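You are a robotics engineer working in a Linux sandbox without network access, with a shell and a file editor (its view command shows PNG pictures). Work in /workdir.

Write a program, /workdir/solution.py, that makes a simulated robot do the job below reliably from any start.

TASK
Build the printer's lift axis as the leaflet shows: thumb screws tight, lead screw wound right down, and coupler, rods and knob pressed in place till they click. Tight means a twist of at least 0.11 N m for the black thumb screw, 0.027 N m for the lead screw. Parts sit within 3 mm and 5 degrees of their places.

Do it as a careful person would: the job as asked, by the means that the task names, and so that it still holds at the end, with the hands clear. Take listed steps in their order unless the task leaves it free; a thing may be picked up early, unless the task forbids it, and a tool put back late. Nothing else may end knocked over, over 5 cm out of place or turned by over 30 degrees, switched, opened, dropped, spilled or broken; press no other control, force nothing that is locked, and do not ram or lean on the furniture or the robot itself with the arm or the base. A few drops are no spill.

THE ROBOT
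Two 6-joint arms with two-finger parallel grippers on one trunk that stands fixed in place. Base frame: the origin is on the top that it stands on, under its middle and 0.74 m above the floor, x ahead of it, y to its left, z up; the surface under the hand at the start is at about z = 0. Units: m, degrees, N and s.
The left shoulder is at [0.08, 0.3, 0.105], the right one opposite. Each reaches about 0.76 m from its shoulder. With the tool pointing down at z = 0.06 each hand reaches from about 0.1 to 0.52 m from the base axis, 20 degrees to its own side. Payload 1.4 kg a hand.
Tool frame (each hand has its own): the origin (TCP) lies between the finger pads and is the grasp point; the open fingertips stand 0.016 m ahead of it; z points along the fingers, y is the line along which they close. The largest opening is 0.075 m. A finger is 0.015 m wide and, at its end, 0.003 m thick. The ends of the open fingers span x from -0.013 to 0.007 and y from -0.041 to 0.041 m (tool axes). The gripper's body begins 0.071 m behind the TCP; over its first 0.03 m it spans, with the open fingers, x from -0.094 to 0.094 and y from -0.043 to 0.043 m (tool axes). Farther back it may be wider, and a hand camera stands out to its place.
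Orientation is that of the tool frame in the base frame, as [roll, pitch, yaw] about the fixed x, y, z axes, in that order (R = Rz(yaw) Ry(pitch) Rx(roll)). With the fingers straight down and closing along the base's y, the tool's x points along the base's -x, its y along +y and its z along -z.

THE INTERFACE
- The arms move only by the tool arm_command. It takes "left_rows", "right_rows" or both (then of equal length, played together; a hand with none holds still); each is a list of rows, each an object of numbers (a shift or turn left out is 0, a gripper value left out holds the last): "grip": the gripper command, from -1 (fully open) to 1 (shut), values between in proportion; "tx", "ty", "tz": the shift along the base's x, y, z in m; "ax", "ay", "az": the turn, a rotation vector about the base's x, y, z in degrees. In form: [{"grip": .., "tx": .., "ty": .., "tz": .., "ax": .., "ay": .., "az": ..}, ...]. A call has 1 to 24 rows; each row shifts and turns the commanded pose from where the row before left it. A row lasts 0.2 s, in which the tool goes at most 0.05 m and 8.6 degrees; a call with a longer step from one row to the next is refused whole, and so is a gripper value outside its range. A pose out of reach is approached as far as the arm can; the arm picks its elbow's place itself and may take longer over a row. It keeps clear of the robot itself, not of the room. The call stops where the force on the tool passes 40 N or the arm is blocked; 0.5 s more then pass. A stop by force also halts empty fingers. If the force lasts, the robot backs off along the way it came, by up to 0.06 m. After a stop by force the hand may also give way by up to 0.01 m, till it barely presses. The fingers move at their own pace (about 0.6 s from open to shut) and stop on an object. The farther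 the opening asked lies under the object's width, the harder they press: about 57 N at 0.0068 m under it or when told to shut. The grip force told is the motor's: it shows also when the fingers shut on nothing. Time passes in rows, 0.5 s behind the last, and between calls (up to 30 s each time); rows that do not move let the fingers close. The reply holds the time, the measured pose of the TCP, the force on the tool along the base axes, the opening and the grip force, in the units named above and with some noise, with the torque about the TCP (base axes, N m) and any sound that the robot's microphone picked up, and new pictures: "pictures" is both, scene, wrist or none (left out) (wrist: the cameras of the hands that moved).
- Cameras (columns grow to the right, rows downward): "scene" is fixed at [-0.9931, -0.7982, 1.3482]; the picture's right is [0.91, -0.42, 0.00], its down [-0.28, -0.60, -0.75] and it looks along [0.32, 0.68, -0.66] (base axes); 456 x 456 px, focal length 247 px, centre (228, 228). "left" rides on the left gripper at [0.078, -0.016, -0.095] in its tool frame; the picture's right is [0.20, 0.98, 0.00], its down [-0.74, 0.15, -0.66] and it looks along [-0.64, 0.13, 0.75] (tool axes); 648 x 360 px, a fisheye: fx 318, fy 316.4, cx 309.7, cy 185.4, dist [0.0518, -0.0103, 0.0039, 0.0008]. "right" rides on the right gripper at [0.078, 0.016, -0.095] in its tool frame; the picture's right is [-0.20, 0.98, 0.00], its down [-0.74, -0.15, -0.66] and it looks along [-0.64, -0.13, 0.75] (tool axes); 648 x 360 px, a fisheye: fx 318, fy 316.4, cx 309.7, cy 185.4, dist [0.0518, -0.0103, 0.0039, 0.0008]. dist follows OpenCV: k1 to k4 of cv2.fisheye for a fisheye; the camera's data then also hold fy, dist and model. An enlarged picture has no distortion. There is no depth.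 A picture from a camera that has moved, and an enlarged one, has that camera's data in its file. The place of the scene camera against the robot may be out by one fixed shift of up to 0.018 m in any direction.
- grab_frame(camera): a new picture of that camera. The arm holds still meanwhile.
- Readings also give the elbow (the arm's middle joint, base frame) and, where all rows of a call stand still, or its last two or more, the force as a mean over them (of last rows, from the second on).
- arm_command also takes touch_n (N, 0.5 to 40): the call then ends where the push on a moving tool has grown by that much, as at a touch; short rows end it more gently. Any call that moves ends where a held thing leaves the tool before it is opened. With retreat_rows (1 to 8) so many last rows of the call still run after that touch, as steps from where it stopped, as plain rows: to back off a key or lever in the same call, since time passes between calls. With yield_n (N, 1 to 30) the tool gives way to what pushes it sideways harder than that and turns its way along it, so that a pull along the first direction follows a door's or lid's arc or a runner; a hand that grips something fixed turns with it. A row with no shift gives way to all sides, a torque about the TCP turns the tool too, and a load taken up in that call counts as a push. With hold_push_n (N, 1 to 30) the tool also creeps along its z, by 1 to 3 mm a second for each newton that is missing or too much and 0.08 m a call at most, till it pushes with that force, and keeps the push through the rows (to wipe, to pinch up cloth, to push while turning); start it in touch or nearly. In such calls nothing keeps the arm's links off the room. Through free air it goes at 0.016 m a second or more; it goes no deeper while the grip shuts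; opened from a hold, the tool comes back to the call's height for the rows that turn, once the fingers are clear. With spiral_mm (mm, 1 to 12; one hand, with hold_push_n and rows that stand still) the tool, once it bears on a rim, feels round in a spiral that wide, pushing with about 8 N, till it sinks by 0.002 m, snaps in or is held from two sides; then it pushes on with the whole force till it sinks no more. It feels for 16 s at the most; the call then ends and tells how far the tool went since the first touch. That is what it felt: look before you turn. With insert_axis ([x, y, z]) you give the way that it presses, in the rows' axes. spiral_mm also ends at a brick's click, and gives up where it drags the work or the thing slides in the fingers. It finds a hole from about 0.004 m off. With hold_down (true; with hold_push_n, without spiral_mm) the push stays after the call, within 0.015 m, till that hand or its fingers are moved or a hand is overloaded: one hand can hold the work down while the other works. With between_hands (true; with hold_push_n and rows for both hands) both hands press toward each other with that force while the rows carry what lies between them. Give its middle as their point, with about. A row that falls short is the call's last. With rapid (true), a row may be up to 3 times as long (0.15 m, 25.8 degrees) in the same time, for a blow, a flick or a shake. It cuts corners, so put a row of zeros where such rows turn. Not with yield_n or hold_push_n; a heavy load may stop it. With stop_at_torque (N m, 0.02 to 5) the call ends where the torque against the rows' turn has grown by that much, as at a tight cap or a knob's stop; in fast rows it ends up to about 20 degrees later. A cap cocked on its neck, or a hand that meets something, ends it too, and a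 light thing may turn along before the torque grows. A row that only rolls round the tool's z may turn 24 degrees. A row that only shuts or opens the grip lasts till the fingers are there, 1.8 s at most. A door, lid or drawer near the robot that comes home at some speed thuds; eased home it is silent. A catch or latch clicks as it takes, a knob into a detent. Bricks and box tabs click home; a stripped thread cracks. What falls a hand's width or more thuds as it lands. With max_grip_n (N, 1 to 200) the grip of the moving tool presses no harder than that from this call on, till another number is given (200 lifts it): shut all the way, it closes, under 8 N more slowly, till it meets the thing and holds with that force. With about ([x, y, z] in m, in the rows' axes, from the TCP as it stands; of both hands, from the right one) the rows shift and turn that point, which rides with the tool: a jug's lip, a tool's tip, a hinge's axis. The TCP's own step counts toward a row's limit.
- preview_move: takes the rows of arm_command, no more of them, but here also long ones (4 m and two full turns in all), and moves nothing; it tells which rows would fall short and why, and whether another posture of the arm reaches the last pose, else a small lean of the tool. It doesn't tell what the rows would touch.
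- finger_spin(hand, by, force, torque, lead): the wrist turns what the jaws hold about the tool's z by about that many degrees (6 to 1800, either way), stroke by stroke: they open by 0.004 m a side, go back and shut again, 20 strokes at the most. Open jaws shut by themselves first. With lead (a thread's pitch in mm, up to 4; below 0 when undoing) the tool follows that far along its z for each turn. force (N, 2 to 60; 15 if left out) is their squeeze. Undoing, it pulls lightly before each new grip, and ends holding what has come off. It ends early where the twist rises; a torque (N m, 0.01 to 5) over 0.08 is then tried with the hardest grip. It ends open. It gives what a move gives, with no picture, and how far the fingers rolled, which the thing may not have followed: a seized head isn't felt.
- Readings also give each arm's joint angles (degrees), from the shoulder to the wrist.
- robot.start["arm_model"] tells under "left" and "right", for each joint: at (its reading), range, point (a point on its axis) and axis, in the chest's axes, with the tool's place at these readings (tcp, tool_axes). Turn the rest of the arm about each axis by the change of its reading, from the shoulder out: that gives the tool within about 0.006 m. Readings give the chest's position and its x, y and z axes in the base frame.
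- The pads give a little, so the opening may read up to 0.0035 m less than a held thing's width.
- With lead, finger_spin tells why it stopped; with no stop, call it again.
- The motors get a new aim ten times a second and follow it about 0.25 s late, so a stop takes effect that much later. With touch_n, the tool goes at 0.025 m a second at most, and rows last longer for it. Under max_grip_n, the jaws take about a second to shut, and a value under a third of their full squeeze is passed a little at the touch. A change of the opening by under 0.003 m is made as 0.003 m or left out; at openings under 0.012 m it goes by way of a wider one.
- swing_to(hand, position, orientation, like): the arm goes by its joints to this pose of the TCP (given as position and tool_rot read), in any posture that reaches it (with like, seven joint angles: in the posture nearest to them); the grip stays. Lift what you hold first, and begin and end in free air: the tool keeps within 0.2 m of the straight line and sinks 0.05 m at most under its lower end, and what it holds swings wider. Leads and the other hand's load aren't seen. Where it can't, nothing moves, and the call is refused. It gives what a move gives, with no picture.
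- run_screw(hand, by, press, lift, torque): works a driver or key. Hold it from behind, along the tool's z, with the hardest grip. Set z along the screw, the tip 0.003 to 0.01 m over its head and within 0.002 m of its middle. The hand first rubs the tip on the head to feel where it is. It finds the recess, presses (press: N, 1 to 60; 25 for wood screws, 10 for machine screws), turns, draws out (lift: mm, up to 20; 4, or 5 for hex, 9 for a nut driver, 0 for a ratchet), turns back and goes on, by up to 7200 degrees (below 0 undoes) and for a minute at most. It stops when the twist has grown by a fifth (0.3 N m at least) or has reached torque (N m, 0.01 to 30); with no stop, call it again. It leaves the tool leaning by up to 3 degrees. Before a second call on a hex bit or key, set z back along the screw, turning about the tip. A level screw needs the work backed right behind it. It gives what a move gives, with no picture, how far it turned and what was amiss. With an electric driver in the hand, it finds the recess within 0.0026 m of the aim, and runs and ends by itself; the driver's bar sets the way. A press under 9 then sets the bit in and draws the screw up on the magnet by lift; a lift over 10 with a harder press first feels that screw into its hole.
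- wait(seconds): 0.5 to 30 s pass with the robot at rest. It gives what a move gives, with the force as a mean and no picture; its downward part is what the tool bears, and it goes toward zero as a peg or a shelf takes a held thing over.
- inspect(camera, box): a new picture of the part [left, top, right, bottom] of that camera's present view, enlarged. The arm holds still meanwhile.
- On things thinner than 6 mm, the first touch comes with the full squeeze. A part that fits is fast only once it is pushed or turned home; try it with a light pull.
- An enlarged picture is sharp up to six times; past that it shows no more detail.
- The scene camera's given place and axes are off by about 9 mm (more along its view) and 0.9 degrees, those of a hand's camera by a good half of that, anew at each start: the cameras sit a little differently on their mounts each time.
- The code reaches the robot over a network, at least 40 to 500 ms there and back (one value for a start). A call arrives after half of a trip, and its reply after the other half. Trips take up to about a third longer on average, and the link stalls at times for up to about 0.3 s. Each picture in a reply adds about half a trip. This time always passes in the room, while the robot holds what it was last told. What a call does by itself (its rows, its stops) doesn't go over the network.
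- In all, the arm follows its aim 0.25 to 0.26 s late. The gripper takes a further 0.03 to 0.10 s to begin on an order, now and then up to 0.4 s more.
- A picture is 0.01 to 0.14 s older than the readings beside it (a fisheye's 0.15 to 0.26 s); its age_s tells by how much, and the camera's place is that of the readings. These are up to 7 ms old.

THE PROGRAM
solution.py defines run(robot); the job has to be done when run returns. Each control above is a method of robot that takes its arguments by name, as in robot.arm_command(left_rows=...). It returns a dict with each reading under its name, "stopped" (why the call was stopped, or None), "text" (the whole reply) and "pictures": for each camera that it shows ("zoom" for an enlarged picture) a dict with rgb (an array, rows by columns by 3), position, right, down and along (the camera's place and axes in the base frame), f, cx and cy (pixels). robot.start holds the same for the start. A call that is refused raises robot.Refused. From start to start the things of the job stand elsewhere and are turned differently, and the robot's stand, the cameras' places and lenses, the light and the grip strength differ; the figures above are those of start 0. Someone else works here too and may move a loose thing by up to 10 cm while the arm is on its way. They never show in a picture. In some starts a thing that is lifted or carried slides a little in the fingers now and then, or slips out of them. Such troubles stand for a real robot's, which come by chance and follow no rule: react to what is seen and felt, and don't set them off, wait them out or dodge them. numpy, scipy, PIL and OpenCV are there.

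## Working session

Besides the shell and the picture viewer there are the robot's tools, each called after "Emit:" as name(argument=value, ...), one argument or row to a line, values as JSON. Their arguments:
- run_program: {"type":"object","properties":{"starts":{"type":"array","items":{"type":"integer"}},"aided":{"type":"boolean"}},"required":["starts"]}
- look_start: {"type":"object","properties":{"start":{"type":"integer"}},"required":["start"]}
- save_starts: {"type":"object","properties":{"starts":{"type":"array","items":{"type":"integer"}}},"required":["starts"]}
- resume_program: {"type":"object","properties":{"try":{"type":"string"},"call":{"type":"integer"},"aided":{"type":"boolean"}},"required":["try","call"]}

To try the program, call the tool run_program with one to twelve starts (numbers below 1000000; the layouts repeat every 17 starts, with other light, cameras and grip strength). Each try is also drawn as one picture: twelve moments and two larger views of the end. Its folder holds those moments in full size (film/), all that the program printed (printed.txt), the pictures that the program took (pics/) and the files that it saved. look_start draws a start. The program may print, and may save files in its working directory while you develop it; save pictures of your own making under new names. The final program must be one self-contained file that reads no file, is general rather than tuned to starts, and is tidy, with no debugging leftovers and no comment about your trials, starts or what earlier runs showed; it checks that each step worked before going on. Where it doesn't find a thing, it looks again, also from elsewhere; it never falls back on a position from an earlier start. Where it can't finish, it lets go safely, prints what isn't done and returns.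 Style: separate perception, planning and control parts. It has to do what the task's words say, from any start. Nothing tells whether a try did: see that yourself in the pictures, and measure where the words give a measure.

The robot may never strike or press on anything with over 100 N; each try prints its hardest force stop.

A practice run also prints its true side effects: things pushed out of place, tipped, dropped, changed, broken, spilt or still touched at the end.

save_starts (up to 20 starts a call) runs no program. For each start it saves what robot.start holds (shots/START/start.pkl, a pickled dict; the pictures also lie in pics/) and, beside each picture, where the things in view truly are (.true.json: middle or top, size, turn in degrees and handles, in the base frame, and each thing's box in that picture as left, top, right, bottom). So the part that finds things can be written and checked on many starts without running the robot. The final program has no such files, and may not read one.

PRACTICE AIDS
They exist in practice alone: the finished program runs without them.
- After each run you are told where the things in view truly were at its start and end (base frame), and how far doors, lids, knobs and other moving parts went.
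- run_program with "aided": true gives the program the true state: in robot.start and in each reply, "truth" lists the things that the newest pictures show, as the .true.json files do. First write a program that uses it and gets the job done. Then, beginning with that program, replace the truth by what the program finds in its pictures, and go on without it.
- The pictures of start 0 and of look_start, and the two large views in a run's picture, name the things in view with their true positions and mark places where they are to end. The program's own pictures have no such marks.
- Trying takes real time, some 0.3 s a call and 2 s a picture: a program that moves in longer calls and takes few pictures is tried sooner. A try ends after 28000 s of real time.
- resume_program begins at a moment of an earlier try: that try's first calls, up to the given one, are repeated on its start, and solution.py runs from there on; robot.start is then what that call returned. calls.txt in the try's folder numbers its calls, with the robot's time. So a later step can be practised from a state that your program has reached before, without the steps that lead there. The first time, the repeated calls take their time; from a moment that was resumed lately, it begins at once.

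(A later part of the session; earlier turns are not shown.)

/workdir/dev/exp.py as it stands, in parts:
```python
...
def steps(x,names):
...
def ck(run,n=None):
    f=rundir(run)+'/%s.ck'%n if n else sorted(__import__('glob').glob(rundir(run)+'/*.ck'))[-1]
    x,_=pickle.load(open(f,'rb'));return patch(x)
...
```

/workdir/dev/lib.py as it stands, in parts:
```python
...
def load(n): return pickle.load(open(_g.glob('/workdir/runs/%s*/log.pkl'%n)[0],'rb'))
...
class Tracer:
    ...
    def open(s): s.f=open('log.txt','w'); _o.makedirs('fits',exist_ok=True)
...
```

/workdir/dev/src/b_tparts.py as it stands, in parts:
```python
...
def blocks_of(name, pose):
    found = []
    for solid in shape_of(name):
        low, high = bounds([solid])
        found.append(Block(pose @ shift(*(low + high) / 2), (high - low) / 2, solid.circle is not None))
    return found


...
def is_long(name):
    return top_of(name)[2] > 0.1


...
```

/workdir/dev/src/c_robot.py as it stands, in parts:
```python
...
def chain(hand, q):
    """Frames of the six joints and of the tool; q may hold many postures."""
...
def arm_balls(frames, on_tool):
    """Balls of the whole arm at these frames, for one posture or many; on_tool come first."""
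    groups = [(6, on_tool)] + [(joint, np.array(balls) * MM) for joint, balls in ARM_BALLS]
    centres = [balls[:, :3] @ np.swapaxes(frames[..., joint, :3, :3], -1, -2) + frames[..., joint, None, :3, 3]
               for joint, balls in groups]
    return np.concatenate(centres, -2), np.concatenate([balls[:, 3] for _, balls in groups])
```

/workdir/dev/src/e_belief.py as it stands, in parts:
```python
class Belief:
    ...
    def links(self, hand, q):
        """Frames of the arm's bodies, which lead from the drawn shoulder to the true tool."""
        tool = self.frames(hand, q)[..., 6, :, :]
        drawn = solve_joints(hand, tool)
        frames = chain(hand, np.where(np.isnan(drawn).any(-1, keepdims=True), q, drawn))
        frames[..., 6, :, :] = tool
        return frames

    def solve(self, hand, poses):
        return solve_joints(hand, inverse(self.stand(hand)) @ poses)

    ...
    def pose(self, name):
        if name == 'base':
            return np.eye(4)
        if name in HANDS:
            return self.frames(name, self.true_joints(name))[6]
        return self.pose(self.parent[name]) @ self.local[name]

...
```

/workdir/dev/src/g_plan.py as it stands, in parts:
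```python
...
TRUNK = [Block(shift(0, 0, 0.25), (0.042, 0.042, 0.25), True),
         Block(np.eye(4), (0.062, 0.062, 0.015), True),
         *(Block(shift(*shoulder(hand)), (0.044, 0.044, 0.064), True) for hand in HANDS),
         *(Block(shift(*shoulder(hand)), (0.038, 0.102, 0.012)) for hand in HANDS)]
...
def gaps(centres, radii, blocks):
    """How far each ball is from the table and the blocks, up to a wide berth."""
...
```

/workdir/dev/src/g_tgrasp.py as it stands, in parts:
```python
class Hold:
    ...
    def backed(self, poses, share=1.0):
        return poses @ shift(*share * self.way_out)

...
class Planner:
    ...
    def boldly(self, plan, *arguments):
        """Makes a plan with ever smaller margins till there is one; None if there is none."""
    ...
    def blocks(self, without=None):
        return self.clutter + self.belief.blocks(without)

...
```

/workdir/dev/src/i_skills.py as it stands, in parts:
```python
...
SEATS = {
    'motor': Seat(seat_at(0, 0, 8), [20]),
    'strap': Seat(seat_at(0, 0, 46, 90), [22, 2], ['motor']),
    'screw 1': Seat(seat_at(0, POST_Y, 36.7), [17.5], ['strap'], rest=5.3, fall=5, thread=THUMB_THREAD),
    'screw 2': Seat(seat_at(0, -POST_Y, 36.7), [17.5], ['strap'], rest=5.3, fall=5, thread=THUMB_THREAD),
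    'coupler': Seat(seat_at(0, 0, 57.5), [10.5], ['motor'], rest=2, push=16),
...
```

```bash
cd /workdir; for r in 070_start138 077_start155 080_start172; do echo $r; awk '/STEP/{s=$0} /leant on/{ if(!n++) print s; print $1,$2,$NF,$(NF-1),$(NF-2)}' runs/$r/log.txt | cut -c1-100 | tr '\n' ';'; echo; grep -B4 -m1 "leant on" runs/$r/log.txt | cut -c1-170; done
```

```text
070_start138
[1194 1960] STEP fit the knob cpu 102 rss 517 foot [0.228, -0.158] -139 | lead screw [0, 0, 0]/0 | t;[1201 1971] N'] 17 to;[1202 1973] N'] 19 to;[1203 1974] N'] 19 to;[1204 1976] N'] 21 to;[1205 1977] N'] 21 to;[1218 2003] N'] 9 to;[1219 2005] N'] 10 to;[1220 2006] N'] 12 to;[1221 2008] N'] 10 to;[1222 2009] N'] 14 to;[1223 2010] N'] 7 to;[1224 2014] N'] 6 to;[1225 2017] N'] 5 to;[1226 2027] N'] 5 to;[1227 2030] N'] 9 to;
[1194 1960] STEP fit the knob cpu 102 rss 517 foot [0.228, -0.158] -139 | lead screw [0, 0, 0]/0 | top block [1, 0, -1]/0
[1194 1960] move name=knob hand=right cost=2.9392 tilt=32.0 pinch=[0.    0.    0.011] relay=False
[1198 1969] fit#362 right knob sup 1.00 n 147 surprise 0.4  [ 0.1  0.5 -0.1  0.   0.   0. ]
[1200 1971] fit#363 right knob sup 1.00 n 147 surprise 0.3  [-0.2  0.  -0.1  0.   0.  -0. ]
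[1201 1971]   reply arm_command {} None ['the right upper arm leant on something, up to 17 N']
077_start155
[1121 1759] STEP fit the knob cpu 99 rss 489 foot [0.227, -0.158] -140 | lead screw [0, 0, 0]/0 | to;[1128 1769] N'] 21 to;[1129 1771] N'] 23 to;[1130 1773] N'] 23 to;[1131 1774] N'] 25 to;[1132 1775] N'] 24 to;[1145 1800] N'] 13 to;[1146 1802] N'] 12 to;[1147 1803] N'] 17 to;[1148 1804] N'] 13 to;[1149 1805] N'] 13 to;[1150 1806] N'] 8 to;[1151 1810] N'] 6 to;[1152 1813] N'] 5 to;[1153 1822] N'] 5 to;[1154 1826] N'] 5 to;
[1121 1759] STEP fit the knob cpu 99 rss 489 foot [0.227, -0.158] -140 | lead screw [0, 0, 0]/0 | top block [0, 0, -1]/0
[1121 1759] move name=knob hand=right cost=2.9376 tilt=32.0 pinch=[0.    0.    0.011] relay=False
[1125 1768] fit#331 right knob sup 0.99 n 147 surprise 1.0  [ 1.1 -0.4  0.5  0.  -0.1 -0. ]
[1127 1769] fit#332 right knob sup 1.00 n 147 surprise 1.4  [-0.7 -1.3 -0.2  0.   0.  -0. ]
[1128 1769]   reply arm_command {} None ['the right upper arm leant on something, up to 21 N']
080_start172
[1128 1725] STEP fit the knob cpu 100 rss 500 foot [0.228, -0.158] -139 | lead screw [0, 0, 0]/0 | t;[1133 1734] N'] 4 to;[1135 1736] N'] 23 to;[1136 1738] N'] 23 to;[1137 1739] N'] 29 to;[1138 1741] N'] 20 to;[1139 1742] N'] 24 to;[1140 1743] N'] 24 to;[1152 1766] N'] 12 to;[1153 1768] N'] 11 to;[1154 1769] N'] 11 to;[1155 1770] N'] 10 to;[1156 1771] N'] 11 to;[1157 1772] N'] 6 to;[1158 1777] N'] 6 to;[1159 1780] N'] 5 to;[1160 1789] N'] 5 to;[1161 1792] N'] 5 to;
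[1128 1725] check name=top block seen=True off=[ 0.4294 -0.0852  0.7535] angle=0.8648
[1128 1725] STEP fit the knob cpu 100 rss 500 foot [0.228, -0.158] -139 | lead screw [0, 0, 0]/0 | top block [0, -1, -1]/0
[1128 1725] move name=knob hand=right cost=2.9434 tilt=32.0 pinch=[0.    0.    0.011] relay=False
[1132 1734] fit#322 right knob sup 0.99 n 147 surprise 0.4  [ 0.4 -0.2  0.1  0.  -0.  -0. ]
[1133 1734]   reply arm_command {} None ['the right upper arm leant on something, up to 4 N']
```

```bash
cd /workdir/dev; cat > t1.py <<'EOF'
from exp import *
import glob
def upper(b,hand,q,blocks):
    c,r=arm_balls(b.links(hand,np.atleast_2d(q)),np.zeros((0,4)));return gaps(c[:,3:7],r[3:7],blocks)
x=ck('080_start172');b=x.belief;P=x.planner;print(x.steps[0][0])
m=P.boldly(P.handier,'knob');g=b.pose('knob')@m.spin@m.grasp
for s in (1,0.35,0):
    q=b.solve(m.hand,m.hold.backed(g,s));print(m.hand,s,q.round(),(upper(b,m.hand,q,b.blocks('knob'))*1e3).round(), (upper(b,m.hand,q,TRUNK[:2])*1e3).round())
# all picture postures of the logged runs
out=[]
for d in sorted(glob.glob('/workdir/runs/08[01]_*')):
    worst=(1,)
    for f in glob.glob(d+'/fits/*.pkl'):
        f=pickle.load(open(f,'rb'));bl=[B for n,T in f['around'] if n in SEATS and is_long(n) or n in('top block','knob','carriage') for B in blocks_of(n,f['cam']@T)]
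        c,r=arm_balls(chain(f['hand'],f['q'][None]),np.zeros((0,4)));gp=gaps(c[:,3:7],r[3:7],bl).min()
        worst=min(worst,(round(gp*1e3),f['hand'],f['name'])) if len(worst)>1 else (round(gp*1e3),f['hand'],f['name'])
    print(d[-3:],worst,end='; ')
EOF
python3 t1.py
```

```text
Traceback (most recent call last):
  File "/workdir/dev/t1.py", line 5, in <module>
    x=ck('080_start172');b=x.belief;P=x.planner;print(x.steps[0][0])
  File "/workdir/dev/exp.py", line 113, in ck
    f=rundir(run)+'/%s.ck'%n if n else sorted(__import__('glob').glob(rundir(run)+'/*.ck'))[-1]
                                       ~~~~~~~~~~~~~~~~~~~~~~~~~~~~~~~~~~~~~~~~~~~~~~~~~~~~^^^^
IndexError: list index out of range
```

```bash
cd /workdir/dev; ls; cat t1.py; wc -l src/*
```

```text
__pycache__
base0.py
bore.py
build.py
built_059.py
built_079.py
built_085.py
built_090.py
chains.py
dimfit.py
dims2.py
e1.py
ed.py
errfit.py
errfit2.py
exp.py
exp_old.py
fingfit.py
fits
footfit.py
footposes.pkl
fv.py
handview.py
harness.py
held_a.pkl
hl.py
ident.py
ident2.py
kin.py
last.py
lay.py
lg
lib.py
log.txt
ml.py
mon.sh
mont.py
plancheck.py
reach.py
refit.py
rs.sh
rs3.py
src
st.py
stats.py
stress.py
stuck.py
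sv.py
svposes.py
t.py
t1.py
t2.py
t3.py
t4.py
why.py
from exp import *
import glob
def upper(b,hand,q,blocks):
    c,r=arm_balls(b.links(hand,np.atleast_2d(q)),np.zeros((0,4)));return gaps(c[:,3:7],r[3:7],blocks)
x=ck('080_start172');b=x.belief;P=x.planner;print(x.steps[0][0])
m=P.boldly(P.handier,'knob');g=b.pose('knob')@m.spin@m.grasp
for s in (1,0.35,0):
    q=b.solve(m.hand,m.hold.backed(g,s));print(m.hand,s,q.round(),(upper(b,m.hand,q,b.blocks('knob'))*1e3).round(), (upper(b,m.hand,q,TRUNK[:2])*1e3).round())
# all picture postures of the logged runs
out=[]
for d in sorted(glob.glob('/workdir/runs/08[01]_*')):
    worst=(1,)
    for f in glob.glob(d+'/fits/*.pkl'):
        f=pickle.load(open(f,'rb'));bl=[B for n,T in f['around'] if n in SEATS and is_long(n) or n in('top block','knob','carriage') for B in blocks_of(n,f['cam']@T)]
        c,r=arm_balls(chain(f['hand'],f['q'][None]),np.zeros((0,4)));gp=gaps(c[:,3:7],r[3:7],bl).min()
        worst=min(worst,(round(gp*1e3),f['hand'],f['name'])) if len(worst)>1 else (round(gp*1e3),f['hand'],f['name'])
    print(d[-3:],worst,end='; ')
   132 src/a_geometry.py
   118 src/b_shapes.py
   175 src/b_tparts.py
   183 src/c_robot.py
   267 src/d_edges.py
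   181 src/e_belief.py
   444 src/f_eyes.py
   238 src/f_map.py
   217 src/g_plan.py
   513 src/g_tgrasp.py
   216 src/h_control.py
   508 src/i_skills.py
   363 src/j_find.py
   318 src/j_job.py
  3873 total
```

```bash
cd /workdir/dev; cat src/g_plan.py
```

```text
# ======================================================================================
# Planning
# ======================================================================================

class Clutter:
    """All that stands on the table beside the known parts, from its height on each cell of a map."""

    def __init__(self, table):
        self.cell, self.ground = 2 * table.CELL, table.grid[1::2, 1::2] - table.CELL / 2
        self.heights, self.hollows = (cv2.dilate(layer, np.ones((2, 2)))[1::2, 1::2] for layer in table.heights())
        self.low, self.levels = np.r_[self.ground[0, 0], 0.0], np.arange(0, 0.33, self.cell)
        self.extent = (np.r_[self.heights.shape, len(self.levels)] - 1) * self.cell / 2
        self.pose = shift(*self.low + self.extent)
        self.erase(TRUNK, 0.03)

    def erase(self, blocks, margin):
        """Takes the cells under and round known things out of the clutter."""
        ground = np.c_[self.ground.reshape(-1, 2), np.zeros(self.heights.size)]
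        self.clear(np.min([block.distance(ground) for block in blocks], 0).reshape(self.heights.shape) < margin)

    def thin(self, table):
        """Takes the cells out of the clutter that a newer map shows bare, and the slivers left beside them."""
        seen, votes = table.level(0.004)
        bare = ((seen > 0.7) & (votes['wood'] > 0.5 * seen))[1::2, 1::2]
        broad = cv2.morphologyEx(((self.heights > 0) & ~bare).astype(np.uint8), cv2.MORPH_OPEN, np.ones((3, 3)))
        self.clear((broad == 0) & (cv2.dilate((bare & (self.heights > 0)).astype(np.uint8), np.ones((5, 5))) > 0))

    def clear(self, cells):
        self.heights[cells] = 0
        free = (self.heights[..., None] <= self.levels) | (self.levels > 0) & (self.levels < self.hollows[..., None])
        self.field = distance_transform_edt(free) * self.cell - self.cell / 2

    def carve(self, point, radius):
        """Takes a ball out of the clutter."""
        cells = np.moveaxis(np.indices(self.field.shape), 0, -1) * self.cell + self.low
        self.field = np.maximum(self.field, radius - np.linalg.norm(cells - point, axis=-1))

    def distance(self, points):
        return map_coordinates(self.field, ((points - self.low) / self.cell).T, order=1, mode='nearest')


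TRUNK = [Block(shift(0, 0, 0.25), (0.042, 0.042, 0.25), True),
         Block(np.eye(4), (0.062, 0.062, 0.015), True),
         *(Block(shift(*shoulder(hand)), (0.044, 0.044, 0.064), True) for hand in HANDS),
         *(Block(shift(*shoulder(hand)), (0.038, 0.102, 0.012)) for hand in HANDS)]
WIDE_BERTH = 0.03
FOOTING = Block(np.eye(4), (0.040, 0.113, 0.081))
BRACKET = Block(shift(0.0134, 0, 0.0326), (0.0284, 0.014, 0.0185))


def guard_gap(hand, q, balls):
    """How far balls on the tool stay outside the room that the robot's own guard keeps free, at these readings."""
    frames = chain(hand, q)
    centres = arm_balls(frames, balls)[0][:, :len(balls)]
    at_shoulder = (centres - shoulder(hand)).reshape(-1, 3)
    slope = np.abs(at_shoulder) @ [0, 0.539, 0.842] - 0.101
    on_bracket = ((centres - frames[:, 0, None, :3, 3]) @ frames[:, 0, :3, :3]).reshape(-1, 3)
    gap = np.min([np.maximum(FOOTING.distance(at_shoulder), slope), BRACKET.distance(on_bracket) - 0.026,
                  np.linalg.norm(centres[..., :2], axis=-1).ravel() - 0.05], 0)
    return (gap.reshape(len(q), -1) - balls[:, 3]).min(1)


def gaps(centres, radii, blocks):
    """How far each ball is from the table and the blocks, up to a wide berth."""
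    points, radius = centres.reshape(-1, 3), np.broadcast_to(radii, centres.shape[:-1]).ravel()
    gap = np.minimum(points[:, 2] - radius, WIDE_BERTH)
    if len(points):
        reach = radius + WIDE_BERTH
        low, high = (points - reach[:, None]).T.copy(), (points + reach[:, None]).T.copy()
        least, most = low.min(1), high.max(1)
        for block in blocks:
            a, b = block.pose[:3, 3] - block.extent, block.pose[:3, 3] + block.extent
            if (b > least).all() and (a < most).all():
                near = np.flatnonzero((low[2] < b[2]) & (low[0] < b[0]) & (high[0] > a[0])
                                      & (low[1] < b[1]) & (high[1] > a[1]))
                gap[near] = np.minimum(gap[near], block.distance(points[near]) - radius[near])
    return gap.reshape(centres.shape[:-1])


def body_balls(belief, hand, q, opening):
    """Balls of an arm at one or more postures, as the other arm must avoid them."""
    fingers = finger_balls(opening)
    centres, radii = arm_balls(belief.links(hand, q), np.vstack([fingers[-26:], fingers[:20:3], hand_balls(hand)]))
    return centres.reshape(-1, 3), np.broadcast_to(radii, centres.shape[:-1]).ravel()


@functools.cache
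def parked_shoulder(hand):
    """Balls of an arm that stay in the other's way also when it is parked."""
    centres, radii = arm_balls(chain(hand, mirrored(hand, PARKED)), np.zeros((0, 4)))
    return centres[:5], radii[:5] - 0.004


class Space:
    """The room as one arm meets it, with its fingers at some opening and perhaps a part in them."""

    def __init__(self, belief, hand, blocks, opening, cargo=None, other=None):
        self.belief, self.hand, self.blocks, self.other = belief, hand, blocks + TRUNK, other or parked_shoulder(OTHER[hand])
        self.fingers = finger_balls(opening)
        self.on_tool = np.vstack([self.fingers, hand_balls(hand)] + ([] if cargo is None else [cargo]))
        self.bare = len(self.fingers) + len(hand_balls(hand))

    def slack(self, q):
        return range_left(q - self.belief.errors[self.hand][0])

    def clearance(self, q):
        """The least gap between the arm and anything else, for each posture. The body needs more."""
        q = np.atleast_2d(q)
        centres, radii = arm_balls(self.belief.links(self.hand, q), self.on_tool)
        count = len(self.on_tool)
        moving = np.r_[:count, count + BELOW_ELBOW:len(radii)]
        gap = gaps(centres[:, moving], radii[moving], self.blocks).min(1)
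        gap = np.minimum(gap, wrist_reach(q) - 0.055)
        coarse = np.r_[:6, 8:len(self.fingers) - 4:3, len(self.fingers) - 4:count]
        own = count + np.arange(BELOW_ELBOW)
        apart = np.linalg.norm(centres[:, coarse, None] - centres[:, None, own], axis=-1)
        gap = np.minimum(gap, (apart - radii[coarse, None] - radii[own]).min((1, 2)) - 0.006)
        close = np.flatnonzero(cdist(centres[:, 0, :2], [(0, 0), shoulder(self.hand)[:2]]).min(1) < 0.26)
        if len(close):
            guarded = guard_gap(self.hand, q[close] - self.belief.errors[self.hand][0], self.on_tool[coarse[coarse < self.bare]])
            gap[close] = np.minimum(gap[close], guarded - self.belief.shyness["robot's body"])
        mine = np.r_[coarse, count + BELOW_ELBOW - 2:len(radii)]
        apart = cdist(centres[:, mine].reshape(-1, 3), self.other[0]) - self.other[1]
        apart = (apart.min(1).reshape(len(q), -1) - radii[mine]).min(1)
        return np.minimum(gap, apart - 0.02 - self.belief.shyness['other arm'])

    def ill_luck(self, q):
        """A cost for postures like those at which something has just gone wrong."""
        away = np.linalg.norm((q[:, None] - np.reshape(self.belief.unlucky[self.hand], (-1, 6))) * JOINT_SWEEP, axis=-1)
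        return 0.8 * np.exp(-(away / 0.07) ** 2).sum(1)

    def postures(self, poses, least_slack=2.0):
        """Joint angles and clearance for tool poses; the clearance is -1 where the motors or the links can't get there."""
        q = self.belief.solve(self.hand, poses)
        gap = np.full(q.shape[:-1], -1.0)
        reachable = np.minimum(self.slack(q), range_left(solve_joints(self.hand, poses)) + OVERTRAVEL) >= least_slack
        if reachable.any():
            chosen = q[reachable]
            gap[reachable] = np.concatenate([self.clearance(chosen[i:i + 120]) for i in range(0, len(chosen), 120)])
        return q, gap

    def route(self, start, goal, berth=0.018):
        """Postures that lead from start to goal in straight legs of the joints, or None.

        The way keeps a berth from all things, but near its ends only as much as these have. Where none
        is soon found, the legs that the arm has lately come by count as short."""
        rng, nodes = np.random.default_rng(0), np.array([start, goal])
        at_ends, blocked, free, trodden = self.clearance(nodes) - 0.002, set(), set(), ()

        def clear(q):
            away = cdist(q * JOINT_SWEEP, np.array([start, goal]) * JOINT_SWEEP)
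            needed = (at_ends + np.maximum(0, 0.2 * away - 0.008)).min(1)
            return self.clearance(q) >= np.minimum(berth, needed)

        for count in (0, 30, 90, 200):
            stones = self.stepping_stones(start, goal, count, rng)
            nodes = np.vstack([nodes, stones[clear(stones)]]) if len(stones) else nodes
            if count == 90:
                trodden = len(nodes) + np.arange(len(self.belief.trodden[self.hand]))
                nodes = np.vstack([nodes, *self.belief.trodden[self.hand]])
            apart = cdist(nodes * JOINT_SWEEP, nodes * JOINT_SWEEP) + 0.03
            lengths = apart.copy()
            for a, b in zip(trodden, trodden[1:]):
                lengths[a, b] = lengths[b, a] = 0.1 * apart[a, b]
            for a, b in blocked:
                lengths[a, b] = lengths[b, a] = 0
            for _ in range(200):
                before, way = dijkstra(lengths, indices=1, return_predecessors=True)[1], [0]
                if before[0] < 0:
                    break
                while way[-1] != 1:
                    way.append(before[way[-1]])
                for a, b in zip(way, way[1:]):
                    if (a, b) not in free and not clear(np.linspace(nodes[a], nodes[b], int(apart[a, b] / 0.012))).all():
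                        blocked.add((a, b))
                        lengths[a, b] = lengths[b, a] = 0
                        break
                    free.add((a, b))
                else:
                    return nodes[way[1:]]
        return None

    def stepping_stones(self, start, goal, count, rng):
        """Postures between two others and above them, some a little way from either, and some with the arm folded."""
        if not count:
            return np.zeros((0, 6))
        share = np.clip(rng.uniform(-0.4, 1.4, (count, 1)), 0, 1)
        lifted = rng.uniform([-25, -50, -40, -45, -20, -25], [25, 5, 25, 20, 20, 25], (count, 6))
        q = start + share * (goal - start) + lifted * rng.uniform(0.2, 1.2, (count, 1))
        swings = rng.uniform(min(start[0], goal[0]) - 30, max(start[0], goal[0]) + 30, count // 3)
        q[:len(swings), 0] = swings
        folded = [np.r_[a[0], b[1:]] for a in (start, goal) for b in (start, goal, PARKED, RAISED) if a is not b]
        near = []
        for T in self.belief.frames(self.hand, np.array([start, goal]))[:, 6]:
            near += [moved(T, rise * Z) for rise in (0.03, 0.06, 0.1) if count < 50]
            for back, aside, tilt in rng.uniform([0, -0.08, -25], [0.08, 0.03, 25], (count // 6, 3)):
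                near.append(T @ shift(aside, 0, -back) @ turn(Y, tilt))
        q = np.vstack([q, folded, self.belief.solve(self.hand, np.array(near))])
        return q[self.slack(q) > 2]


PARKED, RAISED = np.array([42.0, -26, 100, 78, 0, 0]), np.array([0.0, -20, 75, 60, 0, 0])
JOINT_SWEEP = np.radians([0.35, 0.4, 0.38, 0.27, 0.2, 0.14])


def viewing_poses(mount, target, distances, elevations, rolls, asides):
    """Tool poses whose camera sees the target from these places, past the fingertips and so many degrees aside."""
    grids = np.meshgrid(distances, elevations, np.arange(0, 360, 12), rolls, (8, 17), asides)
    d, elevation, azimuth, roll, past, aside = (grid.ravel() for grid in grids)
    sight = Rotation.from_euler('ZYX', np.c_[azimuth, elevation, roll], degrees=True)
    axis = sight * Rotation.from_euler('YZ', np.c_[-past, aside], degrees=True)
    camera = np.tile(np.eye(4), (len(d), 1, 1))
    camera[:, :3, :3] = axis.as_matrix() @ np.c_[Y, Z, X]
    camera[:, :3, 3] = target - d[:, None] * sight.apply(X)
    return camera @ inverse(mount)
```

```bash
cd /workdir/dev; cat src/c_robot.py | sed -n 1,183p; cat exp.py; cat stuck.py; ls /workdir/runs | tail -30
```

```text
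# ======================================================================================
# Model of the robot
# ======================================================================================

HANDS = ('left', 'right')
SIDE = {'left': 1, 'right': -1}
OTHER = {'left': 'right', 'right': 'left'}
LINKS = np.array([[0.06, 0, 0.064], [0.02, 0, 0.041], [0, 0, 0.264], [-0.06, 0, 0.245],
                  [0, 0, 0.074], [0, 0, 0.035], [0.044, 0, 0.1314]])
JOINT_AXES = (2, 1, 1, 1, 0, 2)
LOWEST = np.array([-148.0, -88, 25, -88, -88, -118])
HIGHEST = np.array([173.0, 118, 175, 88, 88, 118])
OVERTRAVEL = 1.5
DOWN = frame(np.diag([-1.0, 1.0, -1.0]))
FULL_OPENING = 0.0748
PINCH = np.array([-1.0, 0.0, 9.0]) * MM
STIFFNESS = np.radians([80.0, 80, 80, 10, 10, 10])


def camera_of(hand):
    return hand + ' camera'


def shoulder(hand):
    return np.array([LINKS[0, 0], 0.3 * SIDE[hand], 0.0])


def mirrored(hand, q):
    """A hand's joint angles from those of the left one."""
    return q * [SIDE[hand], 1, 1, 1, SIDE[hand], SIDE[hand]]


def joints_of(hand, reported):
    """The six joint angles of the model from the seven of a reading."""
    q = np.array(reported, float)[[0, 1, 3, 4, 5, 6]] - [0, 0, 0, 0, 90, 0]
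    return q * [-SIDE[hand], 1, 1, 1, -SIDE[hand], -SIDE[hand]]


def chain(hand, q):
    """Frames of the six joints and of the tool; q may hold many postures."""
    q = np.radians(q)
    frames = np.zeros(q.shape[:-1] + (7, 4, 4))
    frames[..., range(4), range(4)] = 1
    frames[..., :3, 3] = LINKS
    frames[..., 0, 1, 3] = shoulder(hand)[1]
    for j, axis in enumerate(JOINT_AXES):
        a, b = (axis + 1) % 3, (axis + 2) % 3
        frames[..., j, a, a] = frames[..., j, b, b] = np.cos(q[..., j])
        frames[..., j, b, a] = np.sin(q[..., j])
        frames[..., j, a, b] = -frames[..., j, b, a]
    for j in range(1, 7):
        frames[..., j, :, :] = frames[..., j - 1, :, :] @ frames[..., j, :, :]
    return frames


def tool_at(hand, q):
    return chain(hand, q)[..., 6, :, :]


def joint_twists(frames):
    """How each joint (columns) moves the tool, as twists in the base frame."""
    axes = np.array([frames[j, :3, axis] for j, axis in enumerate(JOINT_AXES)])
    return np.c_[np.cross(frames[:6, :3, 3], axes), axes].T


def solve_joints(hand, T):
    """Joint angles for tool poses; NaN where the arm is too short."""
    R = T[..., :3, :3]
    wrist = T[..., :3, 3] - R @ (LINKS[5] + LINKS[6]) - shoulder(hand)
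    base = np.arctan2(wrist[..., 1], wrist[..., 0])
    cos, sin = np.cos(base)[..., None], np.sin(base)[..., None]
    ahead, aside = cos * R[..., 0, :] + sin * R[..., 1, :], cos * R[..., 1, :] - sin * R[..., 0, :]
    pitch = np.arctan2(ahead[..., 2], R[..., 2, 2]) % (2 * np.pi)
    u = np.hypot(wrist[..., 0], wrist[..., 1]) - LINKS[1, 0] - LINKS[4, 2] * np.sin(pitch)
    v = wrist[..., 2] - LINKS[0, 2] - LINKS[1, 2] - LINKS[4, 2] * np.cos(pitch)
    upper, fore = LINKS[2, 2], norm(LINKS[3])
    bend = (u * u + v * v - upper ** 2 - fore ** 2) / (2 * upper * fore)
    bend = np.arccos(np.where(np.abs(bend) < 1, bend, np.nan))
    lift = np.arctan2(u, v) - np.arctan2(fore * np.sin(bend), upper + fore * np.cos(bend))
    elbow = bend + np.arctan2(-LINKS[3, 0], LINKS[3, 2])
    return np.degrees(np.stack([base, lift, elbow, pitch - lift - elbow,
                                -np.arcsin(np.clip(aside[..., 2], -1, 1)),
                                np.arctan2(aside[..., 0], aside[..., 1])], -1))


def range_left(q):
    """Degrees from these joint angles to the nearest limit of the motors' aim; negative beyond it."""
    return np.nan_to_num(np.minimum(q - LOWEST, HIGHEST - q).min(-1), nan=-90.0)


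def wrist_reach(q):
    """How far the wrist is ahead of the shoulder's upright axis; near that axis the arm can't be steered."""
    upper, fore, hand = np.radians(np.cumsum(q[..., 1:4], -1)).T
    return (LINKS[1, 0] + LINKS[2, 2] * np.sin(upper) + LINKS[3, 2] * np.sin(fore) + LINKS[3, 0] * np.cos(fore)
            + LINKS[4, 2] * np.sin(hand))


def weight_torques(frames, weights):
    """What weights (last joint that carries it, place, N) put on each joint, in N m."""
    torques = np.zeros(frames.shape[:-3] + (6,))
    for j, axis in enumerate(JOINT_AXES):
        lever = sum(np.asarray(weight)[..., None] * (place - frames[..., j, :3, 3])
                    for joint, place, weight in weights if joint >= j)
        direction = frames[..., j, :3, axis]
        torques[..., j] = direction[..., 1] * lever[..., 0] - direction[..., 0] * lever[..., 1]
    return torques


def load_torques(frames, load):
    return weight_torques(frames, [(5, frames[..., 6, :3, :] @ np.r_[PINCH, 1], load)])


def gravity_torques(frames, load):
    at = frames[..., :3, 3]
    links = [(j, (at[..., j, :] + at[..., j + 1, :]) / 2, weight) for j, weight in ((1, 12.8), (2, 9.8), (3, 4.6))]
    return weight_torques(frames, links + [(4, at[..., 5, :], 3.6), (5, frames[..., 6, :3, :] @ [-0.04, 0, -0.09, 1], 6.9)]
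                          ) + load_torques(frames, load)


def yielding(hand, q, load):
    """How far the soft joints give way to a downward force between the fingers, in degrees."""
    return load_torques(chain(hand, q), load) / STIFFNESS


def strongest_push(hand, q):
    """The downward push, in N, beyond which the motors' aim lies so far ahead that the arm counts as blocked."""
    give = tool_at(hand, q + yielding(hand, q, 1.0)) - tool_at(hand, q)
    return 0.085 / np.linalg.norm(give[..., :3, 3], axis=-1)


# A finger's cross-sections in mm: z, far edge in x, and outer face from the pad's plane.
FINGER_SECTIONS = np.array([[16.6, -7.0, 2.9], [-9.3, -31.0, 7.5], [-47.7, -70.0, 23.6], [-58.0, -92.0, 23.6]])
FINGER_FACE = 5.0


def finger_corners(opening, side, sections):
    return MM * np.array([[x, side * (y + opening / 2 / MM), z] for z, far, outer in sections
                          for x in (far, FINGER_FACE) for y in (0.0, outer)])


def finger_bodies(opening):
    return [Hull(finger_corners(opening, side, FINGER_SECTIONS[i:i + 2]), 'finger')
            for side in (-1, 1) for i in range(len(FINGER_SECTIONS) - 1)]


def finger_balls(opening):
    """Balls (x, y, z, radius) that fill the fingers, in the tool frame."""
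    balls = []
    for z, count in ((14.6, 3), (9, 3), (2, 4), (-6, 4), (-15, 4), (-26, 4), (-39, 4), (-54, 5)):
        far, outer = (np.interp(-z, -FINGER_SECTIONS[:, 0], FINGER_SECTIONS[:, k]) for k in (1, 2))
        radius = max(2.0, outer / 2)
        for x in np.linspace(far + 0.8 * radius, FINGER_FACE - 0.8 * radius, count):
            balls += [(x, side * (opening / 2 / MM + outer / 2), z, radius) for side in (-1, 1)]
    heels = [(-86, side * (opening / 2 / MM + y), -58, 9) for side in (-1, 1) for y in (6, 18)]
    return np.array(balls + heels) * MM


def hand_balls(hand):
    """Balls that fill the gripper's body and its camera, in the tool frame."""
    aside = -16 * SIDE[hand]
    rails = [(x, y, -79, 14) for x in (-82, -58, -32, -6) for y in (-34, 34)]
    racks = [(x, y, -71, 14) for x in (-82, -63, -44, -25, -6) for y in (-18, 0, 18)]
    body = [(-44, 0, z, 36) for z in (-112, -145, -180)]
    camera = [(x, aside * (x + 44) / 129, 0.1 * x - 114, 10) for x in (2, 20, 38, 56)] + [(85, aside, -103, 22)]
    return np.array(racks + rails + body + camera) * MM


# Balls that fill the arm: the joint whose frame they ride in, and (x, y, z, radius) in mm.
ARM_BALLS = [(0, [(0, 0, -30, 42), (20, -15, 41, 40), (20, 15, 41, 40)]),
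             (1, [(0, 0, z, 38) for z in (50, 100, 150, 205)] + [(0, 0, 264, 42)]),
             (2, [(-60, 0, z, 40) for z in (30, 100, 170, 245)]),
             (3, [(-55, 0, 30, 36), (-62, 0, 74, 40)])]
BELOW_ELBOW = 7


def arm_balls(frames, on_tool):
    """Balls of the whole arm at these frames, for one posture or many; on_tool come first."""
    groups = [(6, on_tool)] + [(joint, np.array(balls) * MM) for joint, balls in ARM_BALLS]
    centres = [balls[:, :3] @ np.swapaxes(frames[..., joint, :3, :3], -1, -2) + frames[..., joint, None, :3, 3]
               for joint, balls in groups]
    return np.concatenate(centres, -2), np.concatenate([balls[:, 3] for _, balls in groups])
"""dev helpers for aided experiments"""
from lib import *
class X_: pass
def setup(robot):
    TRACE.open();x=Job(robot);TRACE.link=x.link;TRACE.truth=robot.start.get('truth',[]);TRACE.seen.append(TRACE.truth);TRACE.note=note
    return x
def layout_truth(s):
    import glob;u=[]
    for f in sorted(glob.glob('/workdir/shots/%d/pics/*.true.json'%(s%17))):
        d=json.load(open(f));d=d if isinstance(d,list) else d.get('things',d)
        u+=[t for t in d if not any(t['name']==v['name'] and norm(np.subtract(t['centre'],v['centre']))<0.005 for v in u)]
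    return u
def all_truth():
    u=[]
    for d in TRACE.seen[::-1]:
        for k in set(t['name'] for t in d):
            have=[v for v in u if v['name']==k];most=2 if k in('black thumb screw','guide rod','stop sleeve','brass bushing','leaflet') else 1
            for t in d:
                if t['name']==k and sum(v['name']==k for v in u)<most and not any(norm(np.subtract(t['centre'],v['centre']))<0.02 for v in have): u.append(t)
    return u
def true_pose(t):
    k=TRUE[t['name']];T=on_table(*t['centre'][:2],t['yaw']+90*(k=='strap'),t['centre'][2])@turn(Y,t['tilt'])
    return T@shift(*-middle_of(k))
def from_truth(x,truth):
    b=x.belief;x.planner.clutter=[]
    for t in truth:
        if t['name'] in TRUE:
            k=TRUE[t['name']];n=k
            if k in('screw','rod','sleeve','bushing'): n=k+(' 2' if k+' 1' in b.local else ' 1')
            if k=='foot' and k in b.local: continue
            T=true_pose(t)
            if t['tilt']==0 and k not in('rod','lead screw','screw'): T[2,3]=0
            b.put(n,'base',T,resting_doubts(n,T)[0]*6)
        elif t['name']=='leaflet': x.planner.clutter.append(Block(on_table(*t['centre'][:2],t['yaw'],t['centre'][2]),np.array(t['size'])/2))
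        else: x.planner.clutter.append(Block(on_table(*t['centre'][:2],t['yaw'],t['centre'][2]),np.array(t['size'])/2))
    if not any(t['name']=='leaflet' for t in truth): x.planner.clutter.append(Block(shift(0.6,0.3,0.13),(0.1,0.45,0.135)))
    L=b.pose('lead screw');b.put('stand','base',on_table(L[0,3],L[1,3],90),spread([2,2,0.2],[0.1,0.1,0.5]))
def lift(x):
    for h in HANDS:
        a=x.arms[h];p=a.pose()[:3,3]
        a.glide(shift(p[0],p[1],0.14)@turn(Y,-3)@frame(a.pose()[:3,:3]),rest=0);a.glide(shift(p[0]-0.01,p[1],0.23)@turn(Y,-20)@frame(a.pose()[:3,:3]),pace=1,rest=0)
        a.glide(shift(min(p[0],0.26),p[1],0.23)@frame(a.pose()[:3,:3]),pace=1,rest=0)
def calibrate(x,h,n=7):
    b=x.belief;x.eyes.measure_fingers(h)
    F=b.pose('foot')[:3,3]+[0,0,0.02];sp=x.planner.space(h)
    P=viewing_poses(b.local[camera_of(h)],F,[0.2,0.26,0.32],[40,50,60,70,80],np.arange(0,360,10),[14],[-25,0,25]);q,g=sp.postures(P,6)
    ok=(g>=0.0299)&(P[:,2,3]>0.115)&(P[:,0,3]<0.33);q=q[ok];P=P[ok];w=np.array([1,1,1,1,1,0.6])
    first=np.argmax(P[:,2,3]-0.001*np.linalg.norm(q-x.arms[h].joints(),axis=1));ch=[first]
    while len(ch)<n: ch.append(np.argmax(cdist(q*w,q[ch]*w).min(1)))
    order=[ch.pop(0)]
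    while ch: order.append(ch.pop(int(np.argmin(cdist(q[[order[-1]]],q[ch])[0]))))
    for k,i in enumerate(order):
        x.hands.travel(h,q[i],0.028)
        if k==0:
            v=x.eyes.wide(h);T=b.relative(camera_of(h),'foot')[0]
            m=(likeness('teal',v.tones(cv2.blur(v.smooth,(3,3))))>0.5).astype(np.uint8);_,lab,stt,cen=cv2.connectedComponentsWithStats(m)
            c0=v.project(apply(T,[0,0,0.02]));j=1+np.argmax(stt[1:,4]/(100+np.linalg.norm(cen[1:]-c0,axis=1)))
            G=frame(Rotation.from_rotvec(np.cross(v.rays(c0),v.rays(cen[j]))).as_matrix())@T
            b.constrain(camera_of(h),'foot',G,np.linalg.inv(spread(6,10)))
        x.eyes.measure(h,'foot')
    report(x,h)
def report(x,h):
    b=x.belief;TRACE.say(h,'errors',b.errors[h].round(2).tolist(),'mount',b.local[camera_of(h)][:3,3].round(4),'sd',np.sqrt(np.diag(b.relative('base',h)[2])).round(4))
def truth_of(x,name):
    p=apply(x.belief.pose(name),middle_of(name));c=[t for t in TRACE.truth if TRUE.get(t['name'])==kind_of(name)]
    if not c: return None
    t=min(c,key=lambda t:norm(t['centre']-p));return (t['centre'],t['yaw'],t['tilt'],'est',p.round(4).tolist(),round(yaw_of(x.belief.pose(name)),1),round(lean_of(x.belief.pose(name)),1))
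def snap(x,h,name,tag):
    b=x.belief;T=b.relative(camera_of(h),name)[0];c=corners_of(shape_of(name));v=x.eyes.close(h,apply(T,c+0.012*np.sign(c-middle_of(name))))
    if v is not None: cv2.imwrite(tag+'.jpg',v.rgb[::-1,::-1,::-1])

def save(x,name):
    r=x.link.robot;x.link.robot=None;pickle.dump((x,TRACE.calls),open(name+'.ck','wb'));x.link.robot=r;TRACE.say('CHECKPOINT',name,TRACE.calls)
def restore(robot,run,name):
    TRACE.open();x,TRACE.calls=pickle.load(open(rundir(run)+'/'+name+'.ck','rb'));x.link.robot=robot;TRACE.note=note;TRACE.link=x.link;TRACE.truth=robot.start.get('truth',[])
    return patch(x)
def guarded(f):
    import traceback
    def run(robot):
        try: f(robot)
        except Exception: TRACE.say('CRASH',traceback.format_exc());print(traceback.format_exc()[-300:])
    return run
def steps(x,names):
    for n in names:
        for k in range(3):
            try:
                if n not in x.belief.local: raise Missing(n)
                h=x.belief.parent[n] if x.belief.parent[n] in HANDS else x.job.fetch(n);break
            except Missing as e: TRACE.say('MISSING',e);x.job.finder.search(n)
            except Setback as e: TRACE.say('SETBACK',e)
        else: raise Setback('gave up')
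        save(x,'held '+n)
        x.job.put(h,n,SEATS[n]);TRACE.say('truth',n,truth_of(x,n),truth_of(x,'foot'))
        save(x,n)
def note(j):
    """true misfits of the parts on the foot (newest truth)"""
    tr=all_truth();F=[t for t in tr if t['name']=='axis foot'];out=[]
    if not F or 'foot' not in j.belief.local: return ''
    F=F[0];T=on_table(*F['centre'][:2],F['yaw'])
    if abs(wrap(yaw_of(j.belief.pose('foot'))-F['yaw']))>90: T=T@turn(Z,180)
    for n in [n for n in SEATS if j.belief.parent.get(n)=='foot'][-2:]:
        p=apply(T@SEATS[n].pose,middle_of(n));c=[t for t in tr if TRUE.get(t['name'])==kind_of(n)]
        if c: t=min(c,key=lambda t:norm(t['centre']-p));out.append('%s %s/%d'%(n,((t['centre']-p)*1e3).round().astype(int).tolist(),t['tilt']))
    if len(j.steps)>1 and j.steps[0][0].startswith('turn the foot'): compare(j)
    return 'foot %s %d | '%(F['centre'][:2],F['yaw'])+' | '.join(out)
def compare(x):
    b=x.belief;tr=all_truth();out=[]
    for n in b.parts():
        p=apply(b.pose(n),middle_of(n));c=[t for t in tr if TRUE.get(t['name'])==kind_of(n)]
        if c: t=min(c,key=lambda t:norm(t['centre']-p));out.append('%s %s %d/%d'%(n,((p-t['centre'])*1e3).round().astype(int).tolist(),lean_of(b.pose(n)),t['tilt']))
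    TRACE.say('COMPARE',' | '.join(out),'ABSENT',[n for n in SEATS if n not in b.local])
def ck(run,n=None):
    f=rundir(run)+'/%s.ck'%n if n else sorted(__import__('glob').glob(rundir(run)+'/*.ck'))[-1]
    x,_=pickle.load(open(f,'rb'));return patch(x)
def patch(x):
    if not hasattr(x.belief,'unlucky'): x.belief.unlucky={h:[] for h in HANDS}
    if not isinstance(getattr(x.belief,'shyness',0),dict): x.belief.shyness={"robot's body":0.0,'other arm':0.0}
    if not hasattr(x.finder,'disturbed'): x.finder.disturbed=set()
    if not hasattr(x.belief,'trodden'): x.belief.trodden={h:[] for h in HANDS}
    x.planner.margins=MARGINS[0];x.planner.may_brush=False
    if not hasattr(x,'hemmed_in'): x.hemmed_in=set()
    if not hasattr(x.finder,'rolling'): x.finder.rolling={};x.finder.link=x.link;x.finder.shots=[]
    if not hasattr(x.finder,'glances'): x.finder.glances=[]
    for a in x.hands.arms.values():
        if not hasattr(a,'astray'): a.astray=False
    if not hasattr(x.finder,'table_ends'): x.finder.table_ends=(-9,9)
    return x
def start_number(): return int(__import__('os').getcwd().split('start')[-1].split('_')[0])
def slippery(seed,share=1.0):
    """dev: make the belief wrong as if the part had slid"""
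    rng=np.random.default_rng(seed);take=Hands.take
    def bad(self,name,move):
        take(self,name,move)
        if name=='foot' or rng.uniform()>share: return
        b=self.belief;down=rng.uniform(2,12 if is_long(name) else 5.5)*MM;side=rng.uniform(-3,3)*MM;ang=rng.uniform(1,6)*rng.choice([-1,1])
        old=b.local[name];b.local[name]=shift(*PINCH)@shift(side,0,0)@turn(Y,ang)@shift(*-PINCH)@old@shift(z=down)
        TRACE.say('FAKE SLIDE',name,'to find',(to_twist(inverse(b.local[name])@old)*[1e3,1e3,1e3,57.3,57.3,57.3]).round(1))
    Hands.take=bad
def dropping(seed,share=1.0,kinds=None,at=None,weak=0.5):
    """dev: loosen the grip for a moment during a carry, once for each part"""
    rng=np.random.default_rng(seed);travel=Hands.travel;done=set()
    def bad(self,hand,q,berth=0.018):
        name=self.belief.held_by(hand);arm=self.arms[hand]
        if name and name!='foot' and name not in done and (kinds is None or kind_of(name) in kinds):
            done.add(name);route=self.planner.space(hand).route(arm.joints(),q,berth)
            if rng.uniform()<share and route is not None:
                P=np.vstack([arm.joints(),route]);L=np.r_[0,np.cumsum(np.linalg.norm(np.diff(P,axis=0)*JOINT_SWEEP,axis=1))];s=L[-1]*(at or rng.uniform(0.1,0.95))
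                k=np.searchsorted(L,s);mid=np.array([np.interp(s,L,j) for j in P.T])
                for p in [*P[1:k],mid]: arm.follow([p],0.6,rest=0)
                TRACE.say('FAKE DROP',name,'from',self.belief.pose(name)[:3,3].round(3),'foot',self.belief.pose('foot')[:2,3].round(3))
                if is_long(name) and rng.uniform()<weak: arm.grip(0.0,1);self.link.call('wait',seconds=1.0)
                else: arm.grip(self.hold[hand].width+0.004,200)
                arm.grip(0.0,200)
                if arm.opening()<0.5*self.hold[hand].width: raise Setback('left the tool')
                for p in P[k:]: arm.follow([p],0.6,rest=0)
                return
        travel(self,hand,q,berth)
    Hands.travel=bad
from exp import *
import re
def stuck(run,name,upto=None):
    x=ck(run);d=rundir(run);last=None
    for l in open(d+'/log.txt'):
        m=re.match(r'\[(\d+) \d+\] fit#(\d+) \w+ (.*) sup',l)
        if m and m.group(3)==name and 'BAD' not in l and (upto is None or int(m.group(1))<upto): last=int(m.group(2))
    f=pickle.load(open(f'{d}/fits/{last}.pkl','rb'));T=f['cam']@f['pose']
    x.belief.put(name,'base',T,resting_doubts(name,T)[0]);return x,T
def top(x,name,extra=(),size=0.16,k=2000):
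    b=x.belief;c=apply(b.pose(name),heart_of(name));g=np.arange(-size,size,0.001)
    G=np.stack(np.meshgrid(c[0]-g,c[1]-g,indexing='ij'),-1).reshape(-1,2);img=np.full((len(G),3),255,np.uint8)
    for z in (0.004,0.012,0.03,0.06,0.1):
        P=np.c_[G,np.full(len(G),z)]
        for B in x.planner.clutter[:1]: img[B.distance(P)<0]=(200-z*1500,255-z*1500,200-z*1500)
        for B in b.blocks(name)+TRUNK: img[B.distance(P)<0]=(180-z*1500,)*3
        for B in blocks_of(name,b.pose(name)): img[B.distance(P)<0]=(0,0,255-z*1500)
    return cv2.resize(img.reshape(len(g),len(g),3),None,fx=1.5,fy=1.5,interpolation=cv2.INTER_NEAREST)
CASES=[('085_start189','motor',None),('085_start185','screw 2',None),('085_start188','lead screw',None),('085_start187','rod 1',None)]
if __name__=='__main__':
    ims=[]
    for run,name,upto in CASES:
        x,T=stuck(run,name,upto);print(run,name,T[:3,3],'axis',T[:3,2],'stand',x.belief.pose('stand')[:3,3],round(yaw_of(x.belief.pose('stand'))),[n for n in RACKED if x.belief.parent.get(n)=='stand'])
        ims.append(top(x,name))
    cv2.imwrite('/tmp/a.png',np.vstack([np.hstack(ims[:2]),np.hstack(ims[2:])]))
081_start177
081_start178
081_start179
081_start180
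081_start181
081_start182
081_start183
082_start177
083_start182
084_start180
085_start184
085_start185
085_start186
085_start187
085_start188
085_start189
085_start190
085_start191
086_start189
087_start185
088_start185
089_start188
090_start192
090_start193
090_start194
090_start195
090_start196
090_start197
090_start198
090_start199
```

```bash
cd /workdir/runs; grep -l "leant" */calls.txt */printed.txt 2>/dev/null | tail -20; ls 090_start192 | head; 
```

```text
calls.txt
film
film.png
pics
printed.txt
solution.py
```

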